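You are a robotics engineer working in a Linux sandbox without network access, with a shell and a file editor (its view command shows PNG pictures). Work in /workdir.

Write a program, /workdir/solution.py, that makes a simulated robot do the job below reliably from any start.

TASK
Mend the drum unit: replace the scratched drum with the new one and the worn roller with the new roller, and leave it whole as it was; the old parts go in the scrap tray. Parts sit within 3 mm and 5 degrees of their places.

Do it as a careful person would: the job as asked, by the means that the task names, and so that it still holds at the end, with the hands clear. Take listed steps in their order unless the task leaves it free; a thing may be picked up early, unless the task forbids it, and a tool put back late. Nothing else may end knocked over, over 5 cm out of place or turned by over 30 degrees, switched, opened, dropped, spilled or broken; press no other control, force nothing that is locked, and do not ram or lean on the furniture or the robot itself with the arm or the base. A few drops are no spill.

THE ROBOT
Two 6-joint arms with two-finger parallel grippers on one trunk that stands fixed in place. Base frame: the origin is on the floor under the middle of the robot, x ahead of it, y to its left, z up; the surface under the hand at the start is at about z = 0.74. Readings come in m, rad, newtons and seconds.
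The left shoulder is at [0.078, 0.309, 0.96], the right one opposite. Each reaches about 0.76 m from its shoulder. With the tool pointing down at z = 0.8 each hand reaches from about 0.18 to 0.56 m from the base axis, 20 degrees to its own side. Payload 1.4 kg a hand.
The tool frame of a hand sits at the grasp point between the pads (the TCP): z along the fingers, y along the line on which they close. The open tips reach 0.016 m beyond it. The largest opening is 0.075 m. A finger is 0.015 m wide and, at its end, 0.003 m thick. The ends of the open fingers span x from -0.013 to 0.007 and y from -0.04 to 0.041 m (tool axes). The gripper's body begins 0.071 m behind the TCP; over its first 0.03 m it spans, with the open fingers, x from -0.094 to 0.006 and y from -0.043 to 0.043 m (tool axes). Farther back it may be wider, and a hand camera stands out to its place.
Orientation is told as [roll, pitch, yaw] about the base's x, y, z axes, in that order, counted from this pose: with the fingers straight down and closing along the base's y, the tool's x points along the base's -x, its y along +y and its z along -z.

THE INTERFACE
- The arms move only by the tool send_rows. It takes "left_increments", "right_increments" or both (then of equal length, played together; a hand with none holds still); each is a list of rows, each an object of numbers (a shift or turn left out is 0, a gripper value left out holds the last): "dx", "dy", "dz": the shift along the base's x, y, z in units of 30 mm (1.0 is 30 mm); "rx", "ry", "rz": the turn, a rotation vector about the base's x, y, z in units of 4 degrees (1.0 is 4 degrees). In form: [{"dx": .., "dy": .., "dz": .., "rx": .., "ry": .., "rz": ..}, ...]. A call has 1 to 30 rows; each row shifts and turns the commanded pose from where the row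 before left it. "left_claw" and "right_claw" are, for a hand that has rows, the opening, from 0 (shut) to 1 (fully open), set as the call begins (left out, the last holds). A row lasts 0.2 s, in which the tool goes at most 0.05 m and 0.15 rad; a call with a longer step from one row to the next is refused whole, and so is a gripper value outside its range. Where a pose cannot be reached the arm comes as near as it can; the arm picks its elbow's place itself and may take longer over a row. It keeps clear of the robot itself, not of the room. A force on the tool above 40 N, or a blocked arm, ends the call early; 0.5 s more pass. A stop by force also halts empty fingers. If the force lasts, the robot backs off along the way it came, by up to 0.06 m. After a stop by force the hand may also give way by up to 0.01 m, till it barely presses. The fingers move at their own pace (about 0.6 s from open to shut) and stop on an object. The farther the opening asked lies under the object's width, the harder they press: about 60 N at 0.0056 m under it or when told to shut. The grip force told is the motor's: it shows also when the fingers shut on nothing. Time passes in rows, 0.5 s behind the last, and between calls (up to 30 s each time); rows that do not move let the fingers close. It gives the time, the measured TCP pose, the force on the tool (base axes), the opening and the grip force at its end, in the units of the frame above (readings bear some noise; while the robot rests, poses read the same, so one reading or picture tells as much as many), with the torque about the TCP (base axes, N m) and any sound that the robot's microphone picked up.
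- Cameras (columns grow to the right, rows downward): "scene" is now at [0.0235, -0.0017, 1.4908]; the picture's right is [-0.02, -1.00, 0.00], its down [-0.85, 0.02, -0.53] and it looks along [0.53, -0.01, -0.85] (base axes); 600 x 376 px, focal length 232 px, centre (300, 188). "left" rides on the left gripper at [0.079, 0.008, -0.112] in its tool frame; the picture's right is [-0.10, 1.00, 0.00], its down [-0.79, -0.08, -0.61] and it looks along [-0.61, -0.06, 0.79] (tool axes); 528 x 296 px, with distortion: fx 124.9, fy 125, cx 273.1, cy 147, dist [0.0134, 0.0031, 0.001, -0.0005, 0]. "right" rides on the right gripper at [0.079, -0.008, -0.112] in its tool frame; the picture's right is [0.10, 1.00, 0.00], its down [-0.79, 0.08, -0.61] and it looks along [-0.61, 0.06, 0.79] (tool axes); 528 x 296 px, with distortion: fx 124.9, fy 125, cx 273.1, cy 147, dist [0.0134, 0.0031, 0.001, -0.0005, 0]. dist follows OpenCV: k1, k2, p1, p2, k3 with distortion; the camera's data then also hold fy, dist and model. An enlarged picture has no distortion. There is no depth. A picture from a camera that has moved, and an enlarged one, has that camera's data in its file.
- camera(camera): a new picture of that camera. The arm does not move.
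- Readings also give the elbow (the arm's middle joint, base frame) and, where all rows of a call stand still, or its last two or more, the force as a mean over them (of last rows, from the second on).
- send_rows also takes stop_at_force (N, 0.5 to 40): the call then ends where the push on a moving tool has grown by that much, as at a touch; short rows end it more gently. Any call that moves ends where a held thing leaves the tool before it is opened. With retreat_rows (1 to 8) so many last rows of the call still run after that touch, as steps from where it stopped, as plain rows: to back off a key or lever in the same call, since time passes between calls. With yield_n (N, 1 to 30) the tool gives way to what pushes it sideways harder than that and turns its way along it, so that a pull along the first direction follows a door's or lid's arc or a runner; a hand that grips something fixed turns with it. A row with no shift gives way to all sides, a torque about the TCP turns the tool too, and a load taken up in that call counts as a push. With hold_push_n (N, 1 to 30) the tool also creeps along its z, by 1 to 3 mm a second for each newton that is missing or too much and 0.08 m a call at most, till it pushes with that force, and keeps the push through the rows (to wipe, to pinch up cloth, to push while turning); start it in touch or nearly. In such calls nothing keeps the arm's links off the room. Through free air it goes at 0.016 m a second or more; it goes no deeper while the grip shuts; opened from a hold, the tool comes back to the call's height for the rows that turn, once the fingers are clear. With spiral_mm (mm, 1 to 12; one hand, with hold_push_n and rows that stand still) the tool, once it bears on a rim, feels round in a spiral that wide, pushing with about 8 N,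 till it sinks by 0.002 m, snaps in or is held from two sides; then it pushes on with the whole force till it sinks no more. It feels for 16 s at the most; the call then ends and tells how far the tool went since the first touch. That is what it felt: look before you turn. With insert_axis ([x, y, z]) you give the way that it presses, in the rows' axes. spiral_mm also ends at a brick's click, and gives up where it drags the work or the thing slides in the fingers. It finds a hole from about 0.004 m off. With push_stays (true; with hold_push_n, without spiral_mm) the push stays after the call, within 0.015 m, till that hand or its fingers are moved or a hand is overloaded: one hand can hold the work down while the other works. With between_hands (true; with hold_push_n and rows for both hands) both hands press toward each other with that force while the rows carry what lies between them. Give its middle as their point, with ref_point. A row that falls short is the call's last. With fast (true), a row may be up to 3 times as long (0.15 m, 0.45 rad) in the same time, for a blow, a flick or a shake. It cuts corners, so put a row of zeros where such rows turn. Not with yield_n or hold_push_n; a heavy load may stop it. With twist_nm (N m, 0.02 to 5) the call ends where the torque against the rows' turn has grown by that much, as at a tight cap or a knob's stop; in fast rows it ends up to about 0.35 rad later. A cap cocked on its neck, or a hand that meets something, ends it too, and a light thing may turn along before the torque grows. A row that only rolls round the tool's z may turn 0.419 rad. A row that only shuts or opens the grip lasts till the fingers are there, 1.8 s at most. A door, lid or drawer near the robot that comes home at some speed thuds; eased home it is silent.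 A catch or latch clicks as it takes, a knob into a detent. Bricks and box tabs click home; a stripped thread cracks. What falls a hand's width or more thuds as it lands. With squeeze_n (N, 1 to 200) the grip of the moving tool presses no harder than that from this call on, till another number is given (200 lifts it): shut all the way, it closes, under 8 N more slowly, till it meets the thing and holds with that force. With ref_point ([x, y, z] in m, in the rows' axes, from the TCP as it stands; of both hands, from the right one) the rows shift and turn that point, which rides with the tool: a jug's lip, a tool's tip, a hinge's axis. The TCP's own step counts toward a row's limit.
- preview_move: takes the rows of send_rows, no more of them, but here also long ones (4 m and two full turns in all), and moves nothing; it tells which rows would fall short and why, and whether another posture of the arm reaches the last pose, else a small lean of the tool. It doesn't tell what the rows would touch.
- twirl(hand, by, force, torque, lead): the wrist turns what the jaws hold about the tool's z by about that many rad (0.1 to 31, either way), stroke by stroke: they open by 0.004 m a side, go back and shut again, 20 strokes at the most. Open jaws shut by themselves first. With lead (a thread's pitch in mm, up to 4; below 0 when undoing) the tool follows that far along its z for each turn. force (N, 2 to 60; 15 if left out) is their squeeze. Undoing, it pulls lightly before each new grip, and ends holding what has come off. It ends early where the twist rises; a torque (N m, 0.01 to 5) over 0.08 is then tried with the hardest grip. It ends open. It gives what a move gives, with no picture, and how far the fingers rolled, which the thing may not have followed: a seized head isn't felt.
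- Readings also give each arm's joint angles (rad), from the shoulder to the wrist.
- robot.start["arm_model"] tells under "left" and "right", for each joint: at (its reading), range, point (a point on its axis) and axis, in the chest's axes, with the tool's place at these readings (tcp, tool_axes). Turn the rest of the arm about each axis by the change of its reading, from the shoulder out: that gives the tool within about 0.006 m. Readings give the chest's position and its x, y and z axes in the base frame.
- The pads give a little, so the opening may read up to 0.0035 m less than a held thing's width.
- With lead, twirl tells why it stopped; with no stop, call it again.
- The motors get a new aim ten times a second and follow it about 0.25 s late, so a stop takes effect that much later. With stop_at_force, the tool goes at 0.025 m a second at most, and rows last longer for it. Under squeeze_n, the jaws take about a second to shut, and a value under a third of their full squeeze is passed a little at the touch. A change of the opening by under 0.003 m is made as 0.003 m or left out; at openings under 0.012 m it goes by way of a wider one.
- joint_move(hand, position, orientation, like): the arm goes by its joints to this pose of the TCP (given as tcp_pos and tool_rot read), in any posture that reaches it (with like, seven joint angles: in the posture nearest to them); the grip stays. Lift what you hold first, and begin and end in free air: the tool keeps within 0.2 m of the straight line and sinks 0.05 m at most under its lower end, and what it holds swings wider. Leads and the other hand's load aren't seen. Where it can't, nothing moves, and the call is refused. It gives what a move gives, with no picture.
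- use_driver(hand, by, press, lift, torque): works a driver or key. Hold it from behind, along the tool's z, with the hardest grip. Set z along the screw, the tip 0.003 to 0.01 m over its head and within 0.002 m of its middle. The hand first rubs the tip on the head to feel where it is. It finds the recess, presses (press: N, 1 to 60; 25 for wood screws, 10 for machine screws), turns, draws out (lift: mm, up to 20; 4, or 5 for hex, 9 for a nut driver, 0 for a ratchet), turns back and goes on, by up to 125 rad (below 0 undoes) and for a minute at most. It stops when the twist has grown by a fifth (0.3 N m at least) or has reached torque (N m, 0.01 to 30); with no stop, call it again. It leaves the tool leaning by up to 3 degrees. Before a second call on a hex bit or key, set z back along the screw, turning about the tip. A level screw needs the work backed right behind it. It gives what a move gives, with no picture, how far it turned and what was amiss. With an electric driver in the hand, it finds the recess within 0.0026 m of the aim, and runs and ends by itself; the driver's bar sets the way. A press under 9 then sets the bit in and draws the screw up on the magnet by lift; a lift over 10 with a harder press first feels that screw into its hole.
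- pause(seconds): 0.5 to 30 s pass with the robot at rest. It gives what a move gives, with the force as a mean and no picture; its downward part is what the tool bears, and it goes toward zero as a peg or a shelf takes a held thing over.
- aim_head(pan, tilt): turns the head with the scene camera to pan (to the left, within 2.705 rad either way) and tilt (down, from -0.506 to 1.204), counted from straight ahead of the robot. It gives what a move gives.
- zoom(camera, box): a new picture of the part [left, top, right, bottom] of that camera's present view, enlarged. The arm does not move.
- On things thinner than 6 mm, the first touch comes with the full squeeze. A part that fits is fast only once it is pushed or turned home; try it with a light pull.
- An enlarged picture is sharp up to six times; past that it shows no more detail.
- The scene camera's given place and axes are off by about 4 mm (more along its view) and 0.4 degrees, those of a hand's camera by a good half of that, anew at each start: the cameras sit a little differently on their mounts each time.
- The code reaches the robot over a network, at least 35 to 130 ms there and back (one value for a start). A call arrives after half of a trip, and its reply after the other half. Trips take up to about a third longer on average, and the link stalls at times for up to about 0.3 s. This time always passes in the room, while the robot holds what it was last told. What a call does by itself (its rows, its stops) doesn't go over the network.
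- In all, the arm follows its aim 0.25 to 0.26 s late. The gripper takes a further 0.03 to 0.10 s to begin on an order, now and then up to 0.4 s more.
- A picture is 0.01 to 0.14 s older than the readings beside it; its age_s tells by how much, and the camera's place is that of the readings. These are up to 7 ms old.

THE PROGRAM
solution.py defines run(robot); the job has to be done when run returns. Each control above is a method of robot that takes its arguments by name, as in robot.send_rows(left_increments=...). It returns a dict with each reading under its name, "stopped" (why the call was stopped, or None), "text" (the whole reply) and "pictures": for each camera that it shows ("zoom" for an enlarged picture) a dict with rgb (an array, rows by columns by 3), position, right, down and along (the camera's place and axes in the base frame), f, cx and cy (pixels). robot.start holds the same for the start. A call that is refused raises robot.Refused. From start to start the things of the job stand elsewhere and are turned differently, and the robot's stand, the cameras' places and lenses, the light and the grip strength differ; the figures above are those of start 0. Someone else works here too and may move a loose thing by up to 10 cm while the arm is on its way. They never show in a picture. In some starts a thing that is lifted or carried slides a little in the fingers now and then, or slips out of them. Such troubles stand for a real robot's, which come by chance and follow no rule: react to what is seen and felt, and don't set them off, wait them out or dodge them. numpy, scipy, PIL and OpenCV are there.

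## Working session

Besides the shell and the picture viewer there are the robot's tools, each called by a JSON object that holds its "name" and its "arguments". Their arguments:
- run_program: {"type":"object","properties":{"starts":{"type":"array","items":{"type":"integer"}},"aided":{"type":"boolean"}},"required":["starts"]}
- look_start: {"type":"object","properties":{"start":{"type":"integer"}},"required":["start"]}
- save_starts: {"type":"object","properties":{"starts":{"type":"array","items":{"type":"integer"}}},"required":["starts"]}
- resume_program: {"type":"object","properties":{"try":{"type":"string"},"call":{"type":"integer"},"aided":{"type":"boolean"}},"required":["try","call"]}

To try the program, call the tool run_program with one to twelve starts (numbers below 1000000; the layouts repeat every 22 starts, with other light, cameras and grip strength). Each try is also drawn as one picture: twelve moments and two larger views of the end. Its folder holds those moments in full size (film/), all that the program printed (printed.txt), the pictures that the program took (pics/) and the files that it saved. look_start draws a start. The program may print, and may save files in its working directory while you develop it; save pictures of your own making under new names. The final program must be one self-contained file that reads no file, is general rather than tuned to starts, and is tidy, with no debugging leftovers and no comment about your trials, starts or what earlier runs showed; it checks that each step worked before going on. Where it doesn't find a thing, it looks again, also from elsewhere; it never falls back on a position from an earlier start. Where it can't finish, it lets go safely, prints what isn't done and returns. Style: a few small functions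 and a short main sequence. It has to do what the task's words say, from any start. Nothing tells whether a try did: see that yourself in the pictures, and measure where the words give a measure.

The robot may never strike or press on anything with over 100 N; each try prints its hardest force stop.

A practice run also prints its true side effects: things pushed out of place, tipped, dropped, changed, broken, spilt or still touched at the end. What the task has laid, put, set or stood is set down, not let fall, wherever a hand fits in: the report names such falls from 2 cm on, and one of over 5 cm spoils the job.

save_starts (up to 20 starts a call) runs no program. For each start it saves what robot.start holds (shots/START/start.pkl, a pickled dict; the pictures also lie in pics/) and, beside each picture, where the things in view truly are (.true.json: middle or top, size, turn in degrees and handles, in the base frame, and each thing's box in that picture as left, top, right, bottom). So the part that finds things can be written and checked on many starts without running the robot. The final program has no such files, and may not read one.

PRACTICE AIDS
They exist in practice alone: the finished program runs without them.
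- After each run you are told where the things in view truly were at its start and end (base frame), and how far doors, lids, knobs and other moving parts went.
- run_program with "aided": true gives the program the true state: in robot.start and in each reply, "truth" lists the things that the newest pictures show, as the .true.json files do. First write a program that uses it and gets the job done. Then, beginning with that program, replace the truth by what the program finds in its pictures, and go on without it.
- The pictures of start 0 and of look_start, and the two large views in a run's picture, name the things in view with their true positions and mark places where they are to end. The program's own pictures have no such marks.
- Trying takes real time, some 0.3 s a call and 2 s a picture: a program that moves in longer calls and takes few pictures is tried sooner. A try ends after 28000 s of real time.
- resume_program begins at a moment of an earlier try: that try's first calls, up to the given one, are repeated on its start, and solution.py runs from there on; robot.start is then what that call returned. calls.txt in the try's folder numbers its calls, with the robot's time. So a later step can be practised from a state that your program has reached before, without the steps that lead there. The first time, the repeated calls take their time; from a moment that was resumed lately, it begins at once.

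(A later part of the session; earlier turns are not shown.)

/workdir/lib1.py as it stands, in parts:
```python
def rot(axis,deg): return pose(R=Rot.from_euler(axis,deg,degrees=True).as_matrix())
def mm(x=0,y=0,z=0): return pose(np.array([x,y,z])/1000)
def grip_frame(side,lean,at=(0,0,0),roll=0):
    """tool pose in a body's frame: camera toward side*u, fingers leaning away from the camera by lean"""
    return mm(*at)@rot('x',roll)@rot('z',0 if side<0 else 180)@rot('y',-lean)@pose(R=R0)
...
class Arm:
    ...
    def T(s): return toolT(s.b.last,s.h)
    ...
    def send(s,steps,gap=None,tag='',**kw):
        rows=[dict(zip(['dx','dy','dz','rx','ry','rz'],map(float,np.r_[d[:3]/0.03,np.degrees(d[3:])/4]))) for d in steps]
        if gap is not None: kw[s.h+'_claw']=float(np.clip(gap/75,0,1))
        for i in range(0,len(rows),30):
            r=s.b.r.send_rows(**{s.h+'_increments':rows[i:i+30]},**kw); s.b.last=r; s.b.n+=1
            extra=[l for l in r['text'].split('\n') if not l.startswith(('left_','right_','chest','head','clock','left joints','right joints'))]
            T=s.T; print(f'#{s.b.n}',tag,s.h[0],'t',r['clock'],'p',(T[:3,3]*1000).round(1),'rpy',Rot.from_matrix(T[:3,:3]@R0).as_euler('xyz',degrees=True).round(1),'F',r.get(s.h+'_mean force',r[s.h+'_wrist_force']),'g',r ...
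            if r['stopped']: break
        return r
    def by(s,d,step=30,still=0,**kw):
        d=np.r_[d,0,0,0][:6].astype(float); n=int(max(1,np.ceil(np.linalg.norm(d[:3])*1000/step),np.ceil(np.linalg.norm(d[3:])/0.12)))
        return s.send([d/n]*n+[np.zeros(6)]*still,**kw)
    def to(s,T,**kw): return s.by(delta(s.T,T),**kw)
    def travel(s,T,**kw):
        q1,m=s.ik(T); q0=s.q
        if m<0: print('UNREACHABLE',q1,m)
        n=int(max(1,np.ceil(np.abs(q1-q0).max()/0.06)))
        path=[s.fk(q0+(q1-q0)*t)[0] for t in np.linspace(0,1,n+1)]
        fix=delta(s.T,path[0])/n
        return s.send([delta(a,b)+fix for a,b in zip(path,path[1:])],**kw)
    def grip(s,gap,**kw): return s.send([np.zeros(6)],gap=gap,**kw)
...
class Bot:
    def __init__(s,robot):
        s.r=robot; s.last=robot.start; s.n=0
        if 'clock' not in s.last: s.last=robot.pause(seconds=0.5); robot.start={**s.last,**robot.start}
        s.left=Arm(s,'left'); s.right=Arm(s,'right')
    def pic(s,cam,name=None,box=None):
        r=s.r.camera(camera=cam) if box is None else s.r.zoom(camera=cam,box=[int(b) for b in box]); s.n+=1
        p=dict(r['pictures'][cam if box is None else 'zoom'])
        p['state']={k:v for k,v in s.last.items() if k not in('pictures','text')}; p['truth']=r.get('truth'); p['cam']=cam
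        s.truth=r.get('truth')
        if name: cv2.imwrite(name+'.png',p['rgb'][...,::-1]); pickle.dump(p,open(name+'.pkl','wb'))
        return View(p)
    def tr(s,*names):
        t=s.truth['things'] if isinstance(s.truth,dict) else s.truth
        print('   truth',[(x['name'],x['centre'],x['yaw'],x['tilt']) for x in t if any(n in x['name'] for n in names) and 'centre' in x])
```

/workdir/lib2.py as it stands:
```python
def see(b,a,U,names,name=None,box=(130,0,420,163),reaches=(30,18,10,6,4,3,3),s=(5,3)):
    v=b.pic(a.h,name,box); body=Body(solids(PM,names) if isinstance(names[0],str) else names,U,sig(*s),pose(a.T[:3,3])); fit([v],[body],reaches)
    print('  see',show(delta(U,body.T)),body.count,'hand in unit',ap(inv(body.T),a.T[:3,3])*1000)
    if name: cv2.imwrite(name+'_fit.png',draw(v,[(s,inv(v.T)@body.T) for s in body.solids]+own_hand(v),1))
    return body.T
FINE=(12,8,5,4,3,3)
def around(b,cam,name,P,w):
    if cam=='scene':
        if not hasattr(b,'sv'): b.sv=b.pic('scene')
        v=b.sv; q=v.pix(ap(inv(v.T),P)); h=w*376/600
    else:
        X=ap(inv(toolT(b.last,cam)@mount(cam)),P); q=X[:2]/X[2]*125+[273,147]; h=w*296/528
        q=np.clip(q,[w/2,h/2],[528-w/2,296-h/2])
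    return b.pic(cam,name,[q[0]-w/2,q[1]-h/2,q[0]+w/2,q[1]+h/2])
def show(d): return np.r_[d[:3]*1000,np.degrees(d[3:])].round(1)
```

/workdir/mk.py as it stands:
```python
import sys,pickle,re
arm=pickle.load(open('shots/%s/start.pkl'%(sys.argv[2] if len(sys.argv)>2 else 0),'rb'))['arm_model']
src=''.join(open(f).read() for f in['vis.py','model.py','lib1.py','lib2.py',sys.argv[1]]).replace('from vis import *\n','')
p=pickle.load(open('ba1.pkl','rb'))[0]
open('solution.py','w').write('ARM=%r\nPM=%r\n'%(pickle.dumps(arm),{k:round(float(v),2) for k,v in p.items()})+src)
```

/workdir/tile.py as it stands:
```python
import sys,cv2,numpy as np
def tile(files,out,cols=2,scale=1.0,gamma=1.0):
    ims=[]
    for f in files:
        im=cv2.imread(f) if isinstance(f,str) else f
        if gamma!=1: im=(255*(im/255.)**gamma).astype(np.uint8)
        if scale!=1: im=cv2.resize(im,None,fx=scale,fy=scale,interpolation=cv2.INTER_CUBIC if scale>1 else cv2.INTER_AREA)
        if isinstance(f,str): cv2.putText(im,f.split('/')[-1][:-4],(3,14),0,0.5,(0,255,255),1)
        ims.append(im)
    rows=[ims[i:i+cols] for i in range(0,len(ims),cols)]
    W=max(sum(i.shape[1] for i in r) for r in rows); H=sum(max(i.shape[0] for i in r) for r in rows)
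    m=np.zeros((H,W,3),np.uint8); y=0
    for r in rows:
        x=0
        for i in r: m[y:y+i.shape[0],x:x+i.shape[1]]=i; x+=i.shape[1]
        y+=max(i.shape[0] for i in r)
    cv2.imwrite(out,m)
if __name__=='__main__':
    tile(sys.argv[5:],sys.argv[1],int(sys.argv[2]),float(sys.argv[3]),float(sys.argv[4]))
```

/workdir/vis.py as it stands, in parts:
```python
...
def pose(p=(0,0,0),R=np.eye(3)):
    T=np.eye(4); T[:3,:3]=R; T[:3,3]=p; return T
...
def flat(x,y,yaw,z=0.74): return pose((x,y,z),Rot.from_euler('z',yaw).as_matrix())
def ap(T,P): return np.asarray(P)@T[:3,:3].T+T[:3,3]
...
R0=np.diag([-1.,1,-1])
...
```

```bash
cd /workdir/runs; d=$(ls -d */ | tail -1); cd $d; head -62 printed.txt; python3 ../../tile.py ../../v/a.png 3 1.0 0.6 gu0.png gu1.png gu2.png gp.png n0.png n1.png n2.png c3_fit.png t3.png c4.png c5.png
```

```text
#1  r t 5.3 p [452.7 -84.2 861.3] rpy [ -0.2 -24.8  91.7] F [-6.2, -1.5, -0.1] g 40.0 0.0  
  see [-8.8  0.4 -0.4  0.2  2.6 -3.2] [366. 391.] hand in unit [ 10.63  15.27 122.51]
#3  l t 9.4 p [461.3  50.6 859.4] rpy [-24.6   0.    1.4] F [-1.0, 0.5, 1.2] g 0.0 41.7  
  see [-7.9  6.7  2.7 -0.  -1.5 -5.2] [363. 412.] hand in unit [-118.44   24.    116.07]
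#5  l t 10.6 p [463.3  54.4 829.3] rpy [-25.2  -1.3  -2.9] F [3.1, -0.8, 1.4] g 0.0 41.5  
  see [-0.7  0.9 -1.   0.  -0.  -0. ] [402. 455.] hand in unit [-121.55   25.79   86.88]
#7  l t 11.5 p [463.5  56.  798.7] rpy [-25.1  -1.6  -3.6] F [-4.0, 2.2, 1.6] g 0.0 41.9  
  see [-0.8 -0.4 -0.1 -0.1  0.2 -0. ] [415. 485.] hand in unit [-123.44   25.66   56.76]
#9  l t 13.3 p [461.5  55.  787.4] rpy [-25.2  -1.7  -3.8] F [0.56, 0.48, 3.12] g 0.0 41.9  
#10  l t 14.5 p [460.8  54.2 786.4] rpy [-25.9  -1.5  -3.7] F [0.86, 2.02, 7.79] g 0.0 41.8  
#11  r t 15.2 p [448.2 -82.7 840.2] rpy [  2.8 -25.3  87.6] F [-0.4, -0.3, 2.5] g 40.0 0.1  
  see [ 1.5 -1.3 -0.4 -0.  -0.1 -0.3] [376. 410.] hand in unit [  7.98  10.36 101.52]
#13  r t 16.2 p [447.9 -83.7 820.9] rpy [  2.7 -25.4  86.8] F [-0.6, 1.0, 1.5] g 40.0 0.1  
  see [ 1.1 -1.   0.3  0.1 -0.1 -0.1] [290. 338.] hand in unit [ 7.92  9.93 81.9 ]
#15  r t 17.4 p [448.4 -84.6 820.5] rpy [  2.7 -25.2  86.8] F [1.69, 1.32, 1.01] g 13.2 60.7  
#16  r t 18.8 p [447.8 -83.9 821.2] rpy [  2.7 -25.2  86.9] F [1.15, 0.68, -3.98] g 13.2 59.9  
   truth [('drum housing', [0.44, -0.073, 0.77], -89.0, 0), ('drum guard', [0.435, -0.073, 0.796], -89.0, 0)]
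   left [460.6  53.8 786.5] [-0.2, 1.3, 6.7]
#18  r t 20.2 p [447.  -84.6 822.7] rpy [  2.7 -24.9  87. ] F [4.04, 1.96, -7.02] g 13.2 59.9  
   truth [('drum housing', [0.439, -0.075, 0.771], -89.0, 0), ('drum guard', [0.434, -0.075, 0.797], -89.0, 0)]
   left [460.1  52.7 786.8] [-0.1, 0.7, 5.9]
#20  r t 21.7 p [445.6 -87.5 824.7] rpy [  2.9 -24.2  86.7] F [0.6, 0.75, -8.35] g 13.2 59.8  
   truth [('drum housing', [0.437, -0.078, 0.773], -89.0, 1), ('drum guard', [0.432, -0.078, 0.799], -89.0, 1)]
   left [459.4  51.6 786.6] [-1.0, -0.1, 5.2]
#22  r t 23.1 p [444.  -89.5 827.5] rpy [  3.1 -23.6  86.5] F [3.97, 2.1, -9.52] g 13.2 60.1  
   truth [('drum housing', [0.435, -0.081, 0.775], -89.0, 2), ('drum guard', [0.431, -0.08, 0.801], -89.0, 2)]
   left [458.6  49.7 787.4] [-1.7, -1.2, 5.1]
#24  r t 24.1 p [446.9 -85.1 870.8] rpy [  2.8 -24.5  86.8] F [1.2, 0.5, -1.7] g 13.2 60.3  ['heard: pop']
#25  l t 25.2 p [459.7  52.3 839.3] rpy [-25.5  -1.4  -3.8] F [-5.8, 2.7, -0.6] g 0.0 41.8  
#26  l t 31.6 p [300.7 153.8 841.6] rpy [  0.4 -59.8 -89.8] F [3.0, -0.1, -1.1] g 74.5 0.0  
#27  r t 34.8 p [ 289.9 -146.5  923.7] rpy [  0.2 -25.4  90. ] F [4.2, 1.1, -0.2] g 13.2 60.3  
UNREACHABLE [ 0.22  0.74  1.52  1.44  0.52 -2.2 ] -0.14357174446740295
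#29  l t 38.8 p [364.4 107.3 865.7] rpy [  -1.   -63.1 -114.6] F [-2.9, -0.3, 0.3] g 74.5 0.0  ['left hand out of reach, approached as far as the arm can: row 17 (row 17: joint 6 at its end (1 is at the shoulder); short by 0.003 m and 0.035 rad)']
#33  r t 41.2 p [ 290.4 -151.8  819.8] rpy [ -0.2 -25.2  89.9] F [1.3, 0.8, 0.0] g 13.2 59.4  
#34  r t 43.5 p [ 290.7 -151.7  786.6] rpy [  0.  -25.4  89.9] F [1.0, -0.4, -0.2] g 13.2 59.5 stopped in row 9 (right hand): the force on the tool changed by as much as was asked; the commanded pose now lies on the row's line, as far along as the tool got ["stopped in row 9 (right hand): the force on the tool changed by as much as was asked; the commanded pose now lies on the row's line, as far along as the tool got"]
#35  r t 44.5 p [ 290.8 -151.8  786.4] rpy [ -0.3 -25.4  90. ] F [2.56, -0.03, -0.99] g 40.3 0.0  
#36  r t 45.5 p [ 290.8 -150.5  834.3] rpy [ -0.6 -25.5  90.3] F [0.7, -0.7, -2.7] g 40.3 0.0  
   truth [('drum housing', [0.435, -0.082, 0.77], -89.0, 0), ('drum guard', [0.28, -0.143, 0.761], -86.0, 0)]
#38  l t 52.1 p [297.4 191.1 890.6] rpy [-16.4   2.2 -32. ] F [2.6, -0.9, -0.4] g 74.5 0.1  
#39  l t 54.7 p [299.7 200.8 899.5] rpy [-0.3  0.3 -0.2] F [1.8, -0.5, -1.0] g 74.5 0.0  
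#41  r t 60.4 p [441.1 -92.8 872.1] rpy [0.3 0.1 1.4] F [-4.8, -2.7, -1.1] g 75.0 0.0  
#43  r t 62.4 p [ 503.9 -151.   848.9] rpy [-0.2  0.1  1.5] F [-6.9, -1.8, -0.3] g 75.0 0.1  
#45  r t 68.4 p [ 413.3 -204.2  846.1] rpy [  2.4 -15.1  87.6] F [1.7, 0.0, -1.1] g 50.1 0.0  
  see [  1.6 -11.5  -1.9  -0.5  -0.8  -0.7] [139. 159.] hand in unit [119.11 -20.74 107.42]
#47  l t 72.5 p [452.3 -55.1 850.5] rpy [-34.8  -1.4  -3.3] F [-4.3, 2.6, -0.5] g 0.0 45.3  
  see [ 0.6  0.2  3.5 -0.7  4.7 -0.3] [352. 584.] hand in unit [ -9.86  13.32 106.61]
#49  l t 73.7 p [459.5 -57.7 799. ] rpy [-36.    3.   -3.7] F [-4.4, 3.0, 1.0] g 0.0 45.1  
  see [ 1.1 -0.6 -1.6 -0.6 -1.   0.3] [455. 687.] hand in unit [-8.51 23.44 56.72]
#51  l t 75.4 p [456.9 -59.1 787.1] rpy [-37.    2.7  -4. ] F [4.88, -1.0, 3.0] g 0.0 44.8  
#52  l t 76.6 p [457.  -60.  786.2] rpy [-37.4   2.8  -4.1] F [-4.41, 3.82, 5.48] g 0.0 45.2  
#53  r t 77.4 p [ 412.8 -212.7  834. ] rpy [  1.7 -14.8  87.1] F [2.0, 0.6, 1.1] g 50.1 0.1  
  see [ 0.4 -1.3  1.8  0.7  0.5  0.1] [139. 159.] hand in unit [125.14 -21.93  94.82]
#55  r t 78.2 p [ 413.7 -216.5  817.5] rpy [  2.3 -15.2  86.8] F [-0.3, -0.2, 1.5] g 50.1 0.0  
  see [ 1.4  0.5 -2.4 -0.6 -0.5 -0.2] [ 95. 126.] hand in unit [130.4  -20.58  79.73]
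#57  r t 79.3 p [ 414.7 -216.3  817.4] rpy [  2.1 -15.6  86.8] F [1.06, 0.09, 0.63] g 23.0 59.7  
#58  r t 80.7 p [ 414.3 -216.4  818.1] rpy [  2.1 -15.5  86.8] F [0.89, 0.23, -5.46] g 23.0 59.5  
   truth [('drum housing', [0.434, -0.083, 0.77], -89.0, 0), ('bearing clip', [0.414, 0.045, 0.802], -89.0, 0), ('bearing clip', [0.417, -0.211, 0.802], -89.0, 0)]
   left [456.6 -60.5 786.4] [-2.6, 2.9, 5.4]
#60  r t 82.1 p [ 413.  -216.3  821.1] rpy [  2.4 -15.3  86.6] F [1.22, 0.07, -6.26] g 23.0 59.9  
   truth [('drum housing', [0.433, -0.084, 0.772], -90.0, 1), ('bearing clip', [0.414, 0.044, 0.802], -90.0, 1), ('bearing clip', [0.415, -0.212, 0.805], -90.0, 0)]
   left [456.  -61.3 787.4] [-2.7, 2.6, 5.5]
#62  r t 83.6 p [ 413.  -217.4  824.7] rpy [  2.6 -14.9  86.5] F [0.23, 0.26, -7.22] g 23.0 59.8  
```

View /workdir/v/a.png

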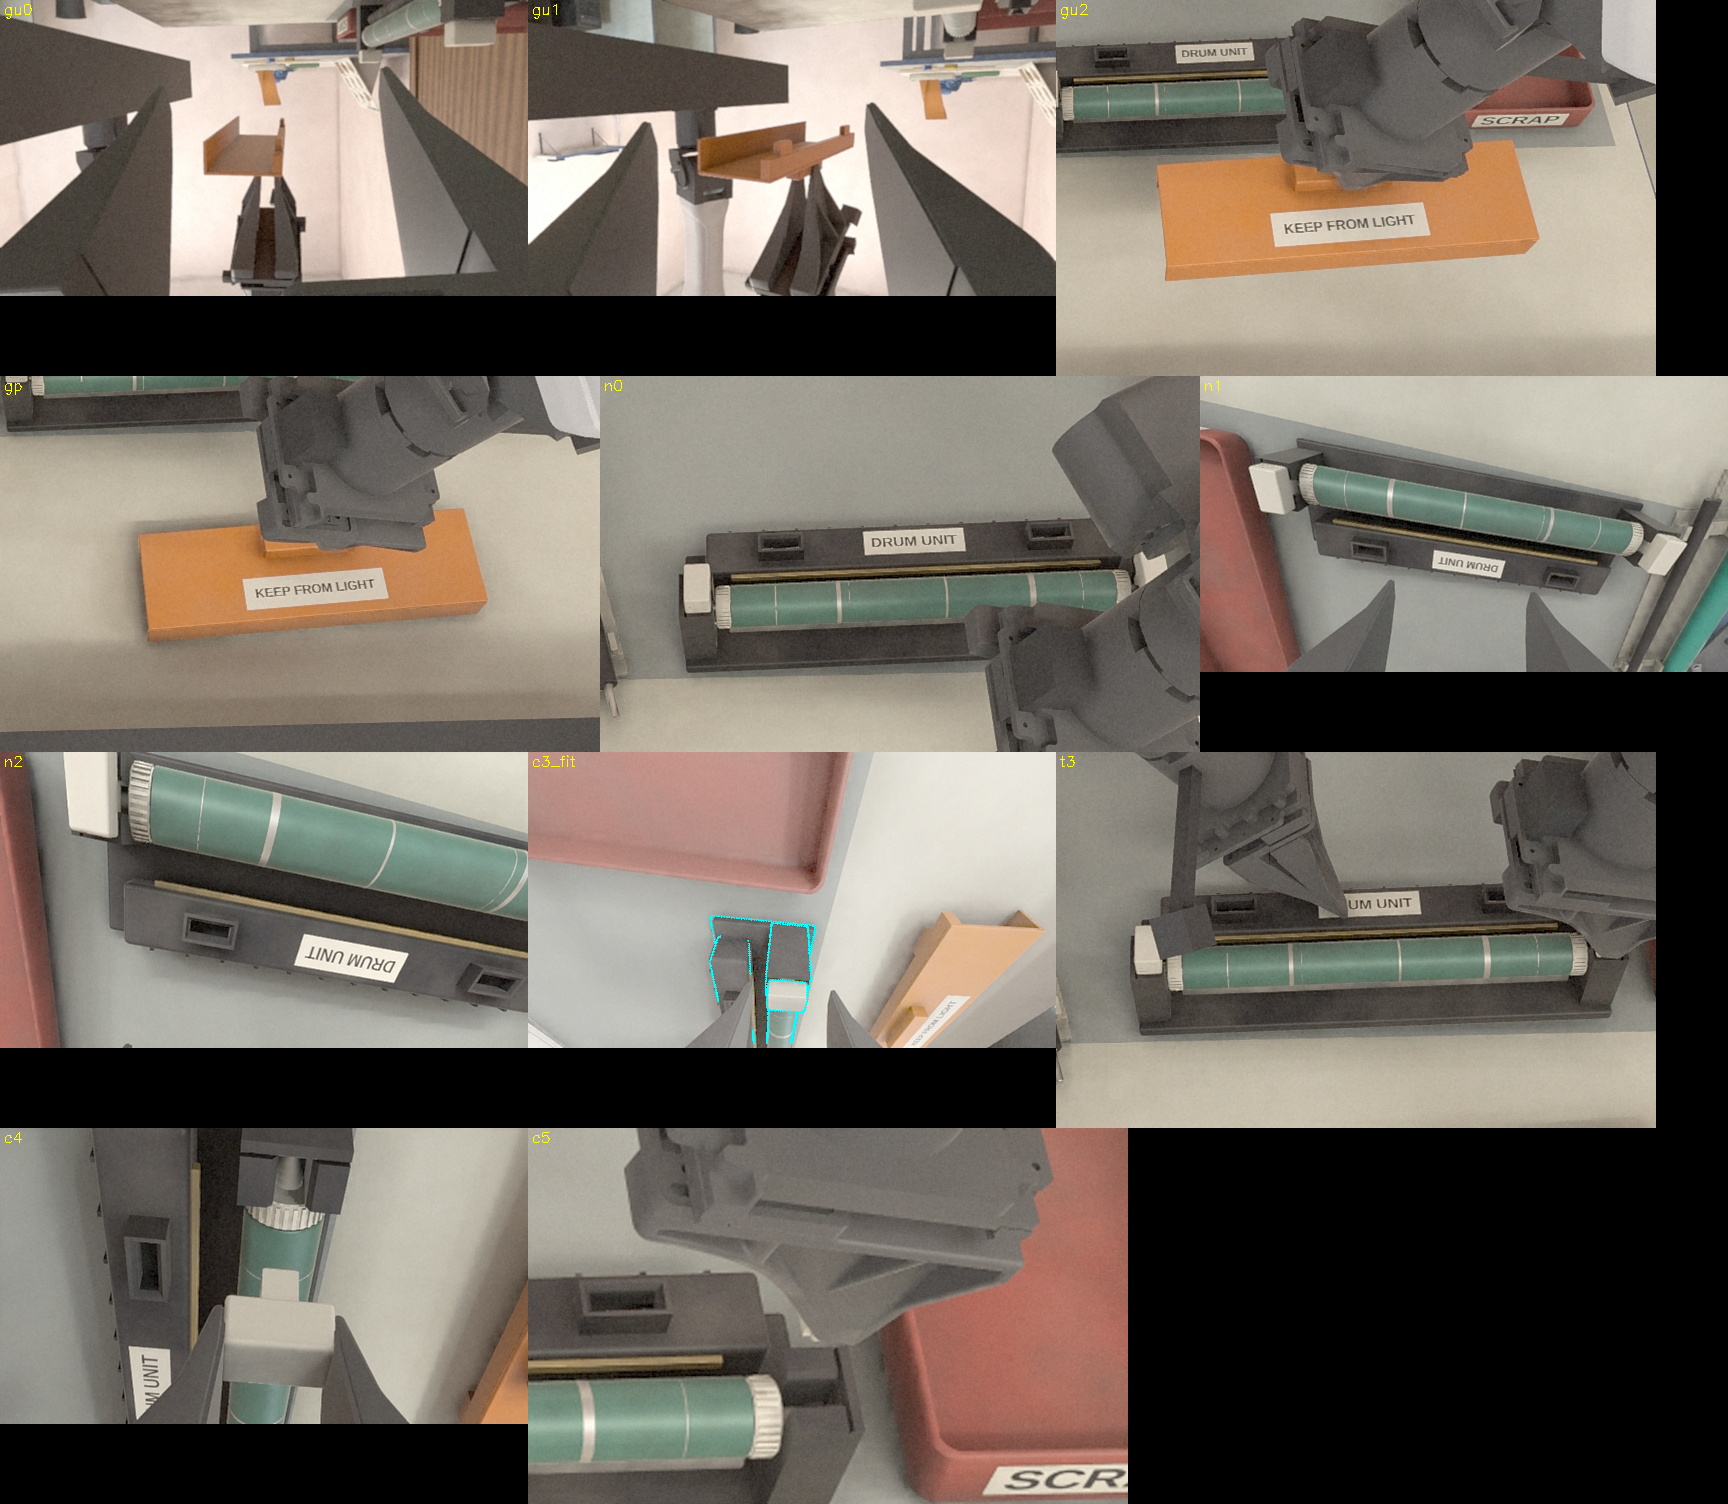

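```bash
cd /workdir; python3 - <<'E'
s=open('lib1.py').read()
s=s.replace("r['stopped'] or '',extra or '')","[e[:70] for e in extra] or '')")
s=s.replace("if 'clock' not in s.last: s.last=robot.pause(seconds=0.5); robot.start={**s.last,**robot.start}","if 'clock' not in s.last: s.last=robot.pause(seconds=0.5); robot.start={**s.last,**robot.start}")
s="_log=open('log.txt','w')\ndef print(*a):\n    _log.write(' '.join(str(x) for x in a)+'\\n'); _log.flush()\n"+s
open('lib1.py','w').write(s)
E
cat > e.py <<'E'
def run(robot):
    b=Bot(robot); a=b.right; l=b.left; N=['housing','drum']
    U=flat(0.432,-0.090,np.radians(-89.3))
    l.travel(flat(0.45,0.06,np.radians(-90),0.86)@grip_frame(-1,20),gap=50)
    C=pose(R=Rot.from_euler('xyz',[2.1,-15.1,86.6],degrees=True).as_matrix()@R0)
    a.travel(mm(350,-260,800)@C); a.by([0,0,-0.05],stop_at_force=5,step=5); around(b,'right','p0',a.T[:3,3]-[0,0,0.01],100)
    a.grip(45); around(b,'right','p1',a.T[:3,3]-[0,0,0.01],100); a.by([0,0,0.06]); around(b,'scene','p2',a.T[:3,3]-[0,0,0.075],50); b.tr('clip')
    G=grip_frame(-1,15,(-128,-19.7,78))
    l.travel(mm(z=30)@U@G); V=see(b,l,U,N,'c0')
    H=mm(-20,-19.7,56)@rot('z',90)@rot('x',20)@pose(R=R0)@mm(z=-16)
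    a.travel(mm(z=60)@U@H,gap=0); R=see(b,a,U,N,'c1')
    a.to(mm(z=8)@R@H); R=see(b,a,R,N,'c2',reaches=FINE)
    a.to(mm(z=-6)@R@H,step=5,still=2); a.by([0,0,-0.01],still=2)
    l.to(mm(z=15)@V@G); V=see(b,l,V,N,reaches=FINE)
    l.to(mm(z=0)@V@G); V=see(b,l,V,N,'c3',reaches=FINE)
    l.grip(0)
    for k in range(5):
        l.by([0,0,0.004],step=2,still=2); b.pic('scene',f't{k}',[268,165,368,227]); b.tr('housing'); print('   r',a.T[:3,3]*1000,b.last['right_wrist_force'])
    l.by([0,0,0.02]); a.by([0,0,0.05]); around(b,'right','c4',l.T[:3,3]-[0,0,0.015],90)
    l.travel(mm(-90,0,-10)@l.T);l.by([0,0,-0.04]); l.by([0,0,-0.07],stop_at_force=5,step=5); l.grip(45); l.by([0,0,0.08]); b.pic('scene','q0',[230,170,400,276]); b.tr('clip','housing')
    l.travel(flat(0.33,0.25,np.radians(-60),0.9)@grip_frame(-1,20))
    G=grip_frame(1,10,(15,-19.7,50))
    a.travel(mm(z=45)@R@G,gap=34); R=see(b,a,R,N,'d0')
    a.to(mm(z=25)@R@G); R=see(b,a,R,N,reaches=FINE)
    a.to(mm(z=0)@R@G,step=10); R=see(b,a,R,N,'d1',reaches=FINE)
    a.grip(0); R=see(b,a,R,N,'d2',reaches=FINE)
    for k in range(3):
        a.by([0,0,0.008],step=2,still=2); b.pic('scene',f'u{k}',[268,165,368,227]); b.tr('housing','scratched')
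    a.by([0,0,0.03]); b.pic('right','d3',[130,0,420,163])
    a.travel(flat(0.53,-0.313,0,0.85)@grip_frame(-1,10)); a.by([0,0,-0.05]); a.by([0,0,-0.05],stop_at_force=5,step=5); a.grip(35); a.by([0,0,0.09])
    around(b,'scene','n0',U[:3,3]+[0,0,0.03],100); b.tr('housing','scratched')
    around(b,'scene','n0l',ap(U,[-0.1,0,0.03]),50); around(b,'scene','n0r',ap(U,[0.1,0,0.03]),50)
    for k,(at,yaw,lean) in enumerate([((20,0,130),90,0),((110,50,100),90,0),((60,-20,90),180,0),((100,-20,90),180,10),((20,-20,90),180,10),((90,-20,80),140,10)]):
        a.travel(U@mm(*at)@rot('z',yaw)@rot('y',-lean)@pose(R=R0),gap=75); b.pic('right',f'm{k}',[130,0,420,163]); around(b,'right',f'm{k}a',ap(U,[0.128,-0.02,0.05]),88);  around(b,'right',f'm{k}b',ap(U,[0.075,0.02,0.04]),88)
E
python3 mk.py e.py
```

```text
(no output)
```

{"name": "resume_program", "arguments": {"try": "009_start0", "call": 71, "aided": true}}

```text
start 0: the program ran to its end; ended at 178 s after 91 calls; force stops 0; side effects: none; picture: runs/010_start0/film.png
truly, at the start (base frame, m): drum housing middle [0.441, -0.073, 0.77], turned -88.0 degrees; new roller middle [0.486, 0.13, 0.758], turned 15.0 degrees; new drum middle [0.474, 0.173, 0.764], turned 15.0 degrees; drum guard middle [0.436, -0.073, 0.796], turned -88.0 degrees; bearing clip middle [0.418, 0.055, 0.802], turned -88.0 degrees; bearing clip middle [0.425, -0.201, 0.802], turned -88.0 degrees; scratched drum middle [0.422, -0.073, 0.784], turned -88.0 degrees; scrap top [0.555, -0.313, 0.744], turned -90.0 degrees; memory card middle [0.435, 0.312, 0.761], turned -90.0 degrees; memory card middle [0.47, 0.312, 0.761], turned -90.0 degrees; push pin middle [0.512, 0.369, 0.766], turned 90.0 degrees; push pin middle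 [0.512, 0.331, 0.766], turned 90.0 degrees; push pin middle [0.512, 0.293, 0.766], turned 90.0 degrees; main board middle [0.52, 0.54, 0.759], turned -90.0 degrees; scrap tray middle [0.555, -0.313, 0.756], turned -90.0 degrees; push pin middle [0.512, 0.255, 0.766], turned 90.0 degrees
truly, at the end (base frame, m): drum housing middle [0.43, -0.087, 0.77], turned -90.0 degrees; new roller middle [0.486, 0.13, 0.758], turned 15.0 degrees; new drum middle [0.474, 0.173, 0.764], turned 15.0 degrees; drum guard middle [0.28, -0.143, 0.761], turned -86.0 degrees; bearing clip middle [0.323, 0.039, 0.752], turned -90.0 degrees; bearing clip middle [0.355, -0.257, 0.752], turned -89.0 degrees; scratched drum middle [0.543, -0.317, 0.756], turned -177.0 degrees; worn roller middle [0.41, -0.087, 0.766], turned -90.0 degrees; scrap top [0.555, -0.313, 0.744], turned -90.0 degrees; memory card middle [0.435, 0.312, 0.761], turned -90.0 degrees; memory carton middle [0.275, 0.14, 0.748], turned -98.0 degrees; scrap tray middle [0.555, -0.313, 0.756], turned -90.0 degrees; memory card middle [0.47, 0.312, 0.761], turned -90.0 degrees; roller rest middle [0.479, 0.154, 0.752], turned 15.0 degrees; push pin middle [0.512, 0.369, 0.766], turned 90.0 degrees; cooler holder middle [0.53, 0.312, 0.749], turned -90.0 degrees
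```

```bash
cd /workdir/runs; d=$(ls -d */ | tail -1); cd $d; pwd; cut -c1-170 log.txt | grep -v see; python3 ../../tile.py ../../v/a.png 3 1.0 0.6 p1.png p2.png c4.png d3.png q0.png n0.png m0.png m1a.png m1b.png m2a.png m3a.png m3b.png
```

```text
/workdir/runs/010_start0
#1  l t 95.8 p [450.5  57.  861.8] rpy [  0.1 -20.6 -90. ] F [3.5, -2.2, 0.1] g 49.6 0.0 
#2  r t 98.0 p [ 350.  -262.4  799.2] rpy [  2.2 -15.1  86.7] F [2.4, 1.4, -0.6] g 23.0 59.9 
#3  r t 100.2 p [ 351.8 -260.4  767.6] rpy [  2.1 -15.1  86.9] F [1.2, -0.2, 1.3] g 23.0 59.9 ['stopped in row 9 (right hand): the force on the tool changed by as muc']
#5  r t 101.3 p [ 351.9 -259.9  767.7] rpy [  2.1 -15.5  87. ] F [0.57, -0.3, 0.1] g 44.8 0.1 
#7  r t 102.3 p [ 349.2 -259.3  825.5] rpy [  2.1 -15.5  87.1] F [-0.1, -1.0, -1.9] g 44.8 0.1 
   truth [('bearing clip', [0.412, 0.038, 0.802], -89.0, 0), ('bearing clip', [0.355, -0.257, 0.752], -89.0, 0)]
#10  l t 103.5 p [411.9  37.7 848.9] rpy [ -0.2 -15.  -89.5] F [3.7, -2.1, 0.6] g 49.6 0.1 
#12  r t 110.2 p [412.4 -84.  870.7] rpy [19.8 -1.   3. ] F [-5.6, -2.1, -1.3] g 0.0 44.4 
#13  r t 110.9 p [415.8 -76.7 872.3] rpy [19.9 -0.2  0.3] F [-3.1, -0.5, -1.0] g 0.0 44.3 
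#15  r t 112.1 p [408.1 -70.9 823.4] rpy [19.5  1.3 -3. ] F [3.1, 1.0, 0.2] g 0.0 44.3 
#17  r t 114.0 p [407.1 -71.2 811.2] rpy [19.1  1.3 -3.9] F [-2.6, -3.64, 10.65] g 0.0 44.5 
#18  r t 115.2 p [406.2 -70.7 808.8] rpy [19.8  1.9 -4.1] F [0.47, -8.06, 26.19] g 0.0 44.8 
#19  l t 116.0 p [416.5  41.2 836.2] rpy [  1.9 -17.  -93.6] F [0.3, -1.0, 1.0] g 49.6 0.0 
#21  l t 116.8 p [417.9  44.5 822.6] rpy [ -0.3 -18.6 -95.1] F [-1.9, 1.7, 0.4] g 49.6 0.0 
#23  l t 118.2 p [417.2  44.9 822.5] rpy [ -0.7 -18.4 -95. ] F [-2.37, 1.36, 0.92] g 23.0 59.9 
#24  l t 119.6 p [416.8  44.9 823. ] rpy [ -0.6 -18.4 -95.1] F [3.38, -1.63, -3.97] g 23.0 59.6 
   truth [('drum housing', [0.432, -0.089, 0.77], -90.0, 0)]
   r [405.9 -69.3 808.9] [-0.7, -7.0, 24.2]
#26  l t 121.1 p [417.1  45.6 827.2] rpy [ -0.5 -18.4 -95.1] F [-0.4, 0.21, -1.73] g 23.0 59.8 ['heard: pop']
   truth [('drum housing', [0.432, -0.087, 0.77], -90.0, 0)]
   r [405.7 -68.7 808.9] [-0.1, -6.7, 23.4]
#28  l t 122.5 p [417.3  45.4 832.2] rpy [ -0.2 -18.5 -95.2] F [0.58, 0.26, -1.39] g 23.0 60.2 
   truth [('drum housing', [0.432, -0.087, 0.77], -90.0, 0)]
   r [405.7 -68.6 808.9] [1.2, -6.5, 23.5]
#30  l t 124.0 p [416.4  45.4 835.9] rpy [ -0.4 -18.4 -95.2] F [0.32, 0.01, -2.19] g 23.0 59.8 
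   truth [('drum housing', [0.432, -0.087, 0.77], -90.0, 0)]
   r [405.7 -68.5 808.9] [-0.7, -6.0, 23.2]
#32  l t 125.4 p [417.1  45.1 839.6] rpy [ -0.3 -18.5 -95.2] F [-0.78, 0.6, -0.99] g 23.0 59.8 
   truth [('drum housing', [0.432, -0.087, 0.77], -90.0, 0)]
   r [405.7 -68.3 808.9] [0.4, -7.7, 22.5]
#34  l t 126.5 p [418.1  46.1 860. ] rpy [ -0.3 -18.4 -95.1] F [-2.5, 0.7, -2.1] g 23.0 59.6 
#35  r t 127.4 p [408.  -68.4 841.7] rpy [18.8  1.  -3.8] F [6.1, 1.9, -1.4] g 0.0 44.3 
#37  l t 129.7 p [327.2  46.5 850.1] rpy [ -0.6 -18.6 -95.4] F [4.3, -4.2, -1.1] g 23.0 59.8 
#38  l t 130.7 p [326.7  46.2 812.5] rpy [ -0.5 -18.7 -95.3] F [2.5, -3.1, 0.3] g 23.0 60.0 
#39  l t 133.2 p [326.3  44.1 773.4] rpy [ -0.5 -18.7 -95.3] F [1.6, -1.2, 1.7] g 23.0 60.4 ['stopped in row 10 (left hand): the force on the tool changed by as muc']
#40  l t 134.2 p [326.5  44.1 773.5] rpy [ -0.5 -18.7 -95.3] F [0.15, -0.06, 0.23] g 44.8 0.0 
#41  l t 135.3 p [326.9  45.3 852.6] rpy [ -0.6 -18.6 -95.3] F [-0.1, 0.5, -1.9] g 44.8 0.1 
   truth [('drum housing', [0.432, -0.087, 0.77], -90.0, 0), ('bearing clip', [0.323, 0.039, 0.752], -90.0, 0), ('bearing clip', [0.355, -0.257, 0.752], -89.0, 0)]
#43  l t 138.0 p [329.3 250.2 900.7] rpy [  0.3 -19.9 -60. ] F [-2.8, 0.2, -1.5] g 44.8 0.1 
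#44  r t 143.6 p [ 407.2 -100.8  836.6] rpy [ 0.8 -9.  86. ] F [-1.8, -0.3, -0.3] g 33.9 0.0 
#46  r t 144.6 p [ 408.6 -101.2  818.6] rpy [ 1.4 -9.4 87.1] F [2.5, 2.3, -0.8] g 33.9 0.2 
#48  r t 145.8 p [ 408.6 -100.8  791.7] rpy [  2.4 -10.1  86.2] F [-0.3, 0.5, 1.0] g 33.9 0.0 
#50  r t 147.0 p [ 409.1 -100.9  791.5] rpy [  2.3 -10.   86.3] F [-1.05, -0.01, 1.55] g 22.7 60.3 
#52  r t 148.9 p [ 407.9 -100.5  795.9] rpy [  2.3 -10.   86.3] F [0.52, 0.16, -2.07] g 22.7 59.8 
   truth [('drum housing', [0.43, -0.087, 0.77], -90.0, 0), ('scratched drum', [0.411, -0.086, 0.788], -90.0, 6)]
#54  r t 150.8 p [ 408.2 -100.5  804.3] rpy [  2.4 -10.   86.3] F [0.4, 0.23, -2.81] g 22.7 60.1 
   truth [('drum housing', [0.43, -0.087, 0.77], -90.0, 0), ('scratched drum', [0.41, -0.086, 0.797], -90.0, 6)]
#56  r t 152.6 p [ 409.1 -100.2  811.7] rpy [ 2.5 -9.9 86.2] F [-0.6, -0.22, -2.04] g 22.7 59.9 
   truth [('drum housing', [0.43, -0.087, 0.77], -90.0, 0), ('scratched drum', [0.411, -0.086, 0.804], -90.0, 6)]
#58  r t 153.5 p [ 406.4 -100.8  840.8] rpy [ 2.5 -9.9 86.3] F [0.3, -0.4, -3.2] g 22.7 60.4 
#60  r t 157.3 p [ 530.4 -311.1  852.7] rpy [  0.1 -10.   -0.1] F [3.9, -0.7, 0.4] g 22.7 59.9 
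#61  r t 158.3 p [ 532.  -311.3  804. ] rpy [  0.1 -10.1  -0.1] F [-1.3, 0.0, 1.5] g 22.7 60.1 
#62  r t 160.9 p [ 531.  -311.1  764.3] rpy [ 0.1 -9.9 -0.1] F [3.7, -0.4, -1.0] g 22.7 60.3 ['stopped in row 10 (right hand): the force on the tool changed by as mu']
#63  r t 161.7 p [ 533.  -311.1  765.3] rpy [  0.1 -10.   -0.1] F [-4.13, 0.01, 0.42] g 34.7 0.1 
#64  r t 162.9 p [ 533.4 -310.9  853. ] rpy [ 0.1 -9.8 -0.1] F [0.3, 0.0, -0.8] g 34.7 0.0 
   truth [('drum housing', [0.43, -0.087, 0.77], -90.0, 0), ('scratched drum', [0.543, -0.317, 0.756], -177.0, 18)]
#68  r t 165.3 p [ 429.3 -109.   870.6] rpy [-0.1 -0.5  0.9] F [5.3, 2.3, 0.0] g 74.8 0.1 
#72  r t 166.9 p [ 483.1 -204.   840.6] rpy [-0.3  0.   0.7] F [-8.3, -2.3, 0.1] g 74.8 0.0 
#76  r t 172.1 p [ 414.2 -147.6  830. ] rpy [ 0.3  0.4 90.4] F [2.1, 1.7, 0.1] g 74.8 0.1 
#80  r t 173.7 p [ 413.2 -190.   831. ] rpy [-0.2 -9.7 90.6] F [3.1, 1.1, -0.8] g 74.8 0.1 
#84  r t 175.2 p [ 412.2 -109.2  830.7] rpy [  0.  -10.4  91.3] F [-4.5, -2.5, 0.4] g 74.8 0.0 
#88  r t 177.9 p [ 412.5 -180.8  819.8] rpy [  0.1 -10.   50.6] F [3.1, 1.4, -0.6] g 74.8 0.1 
```

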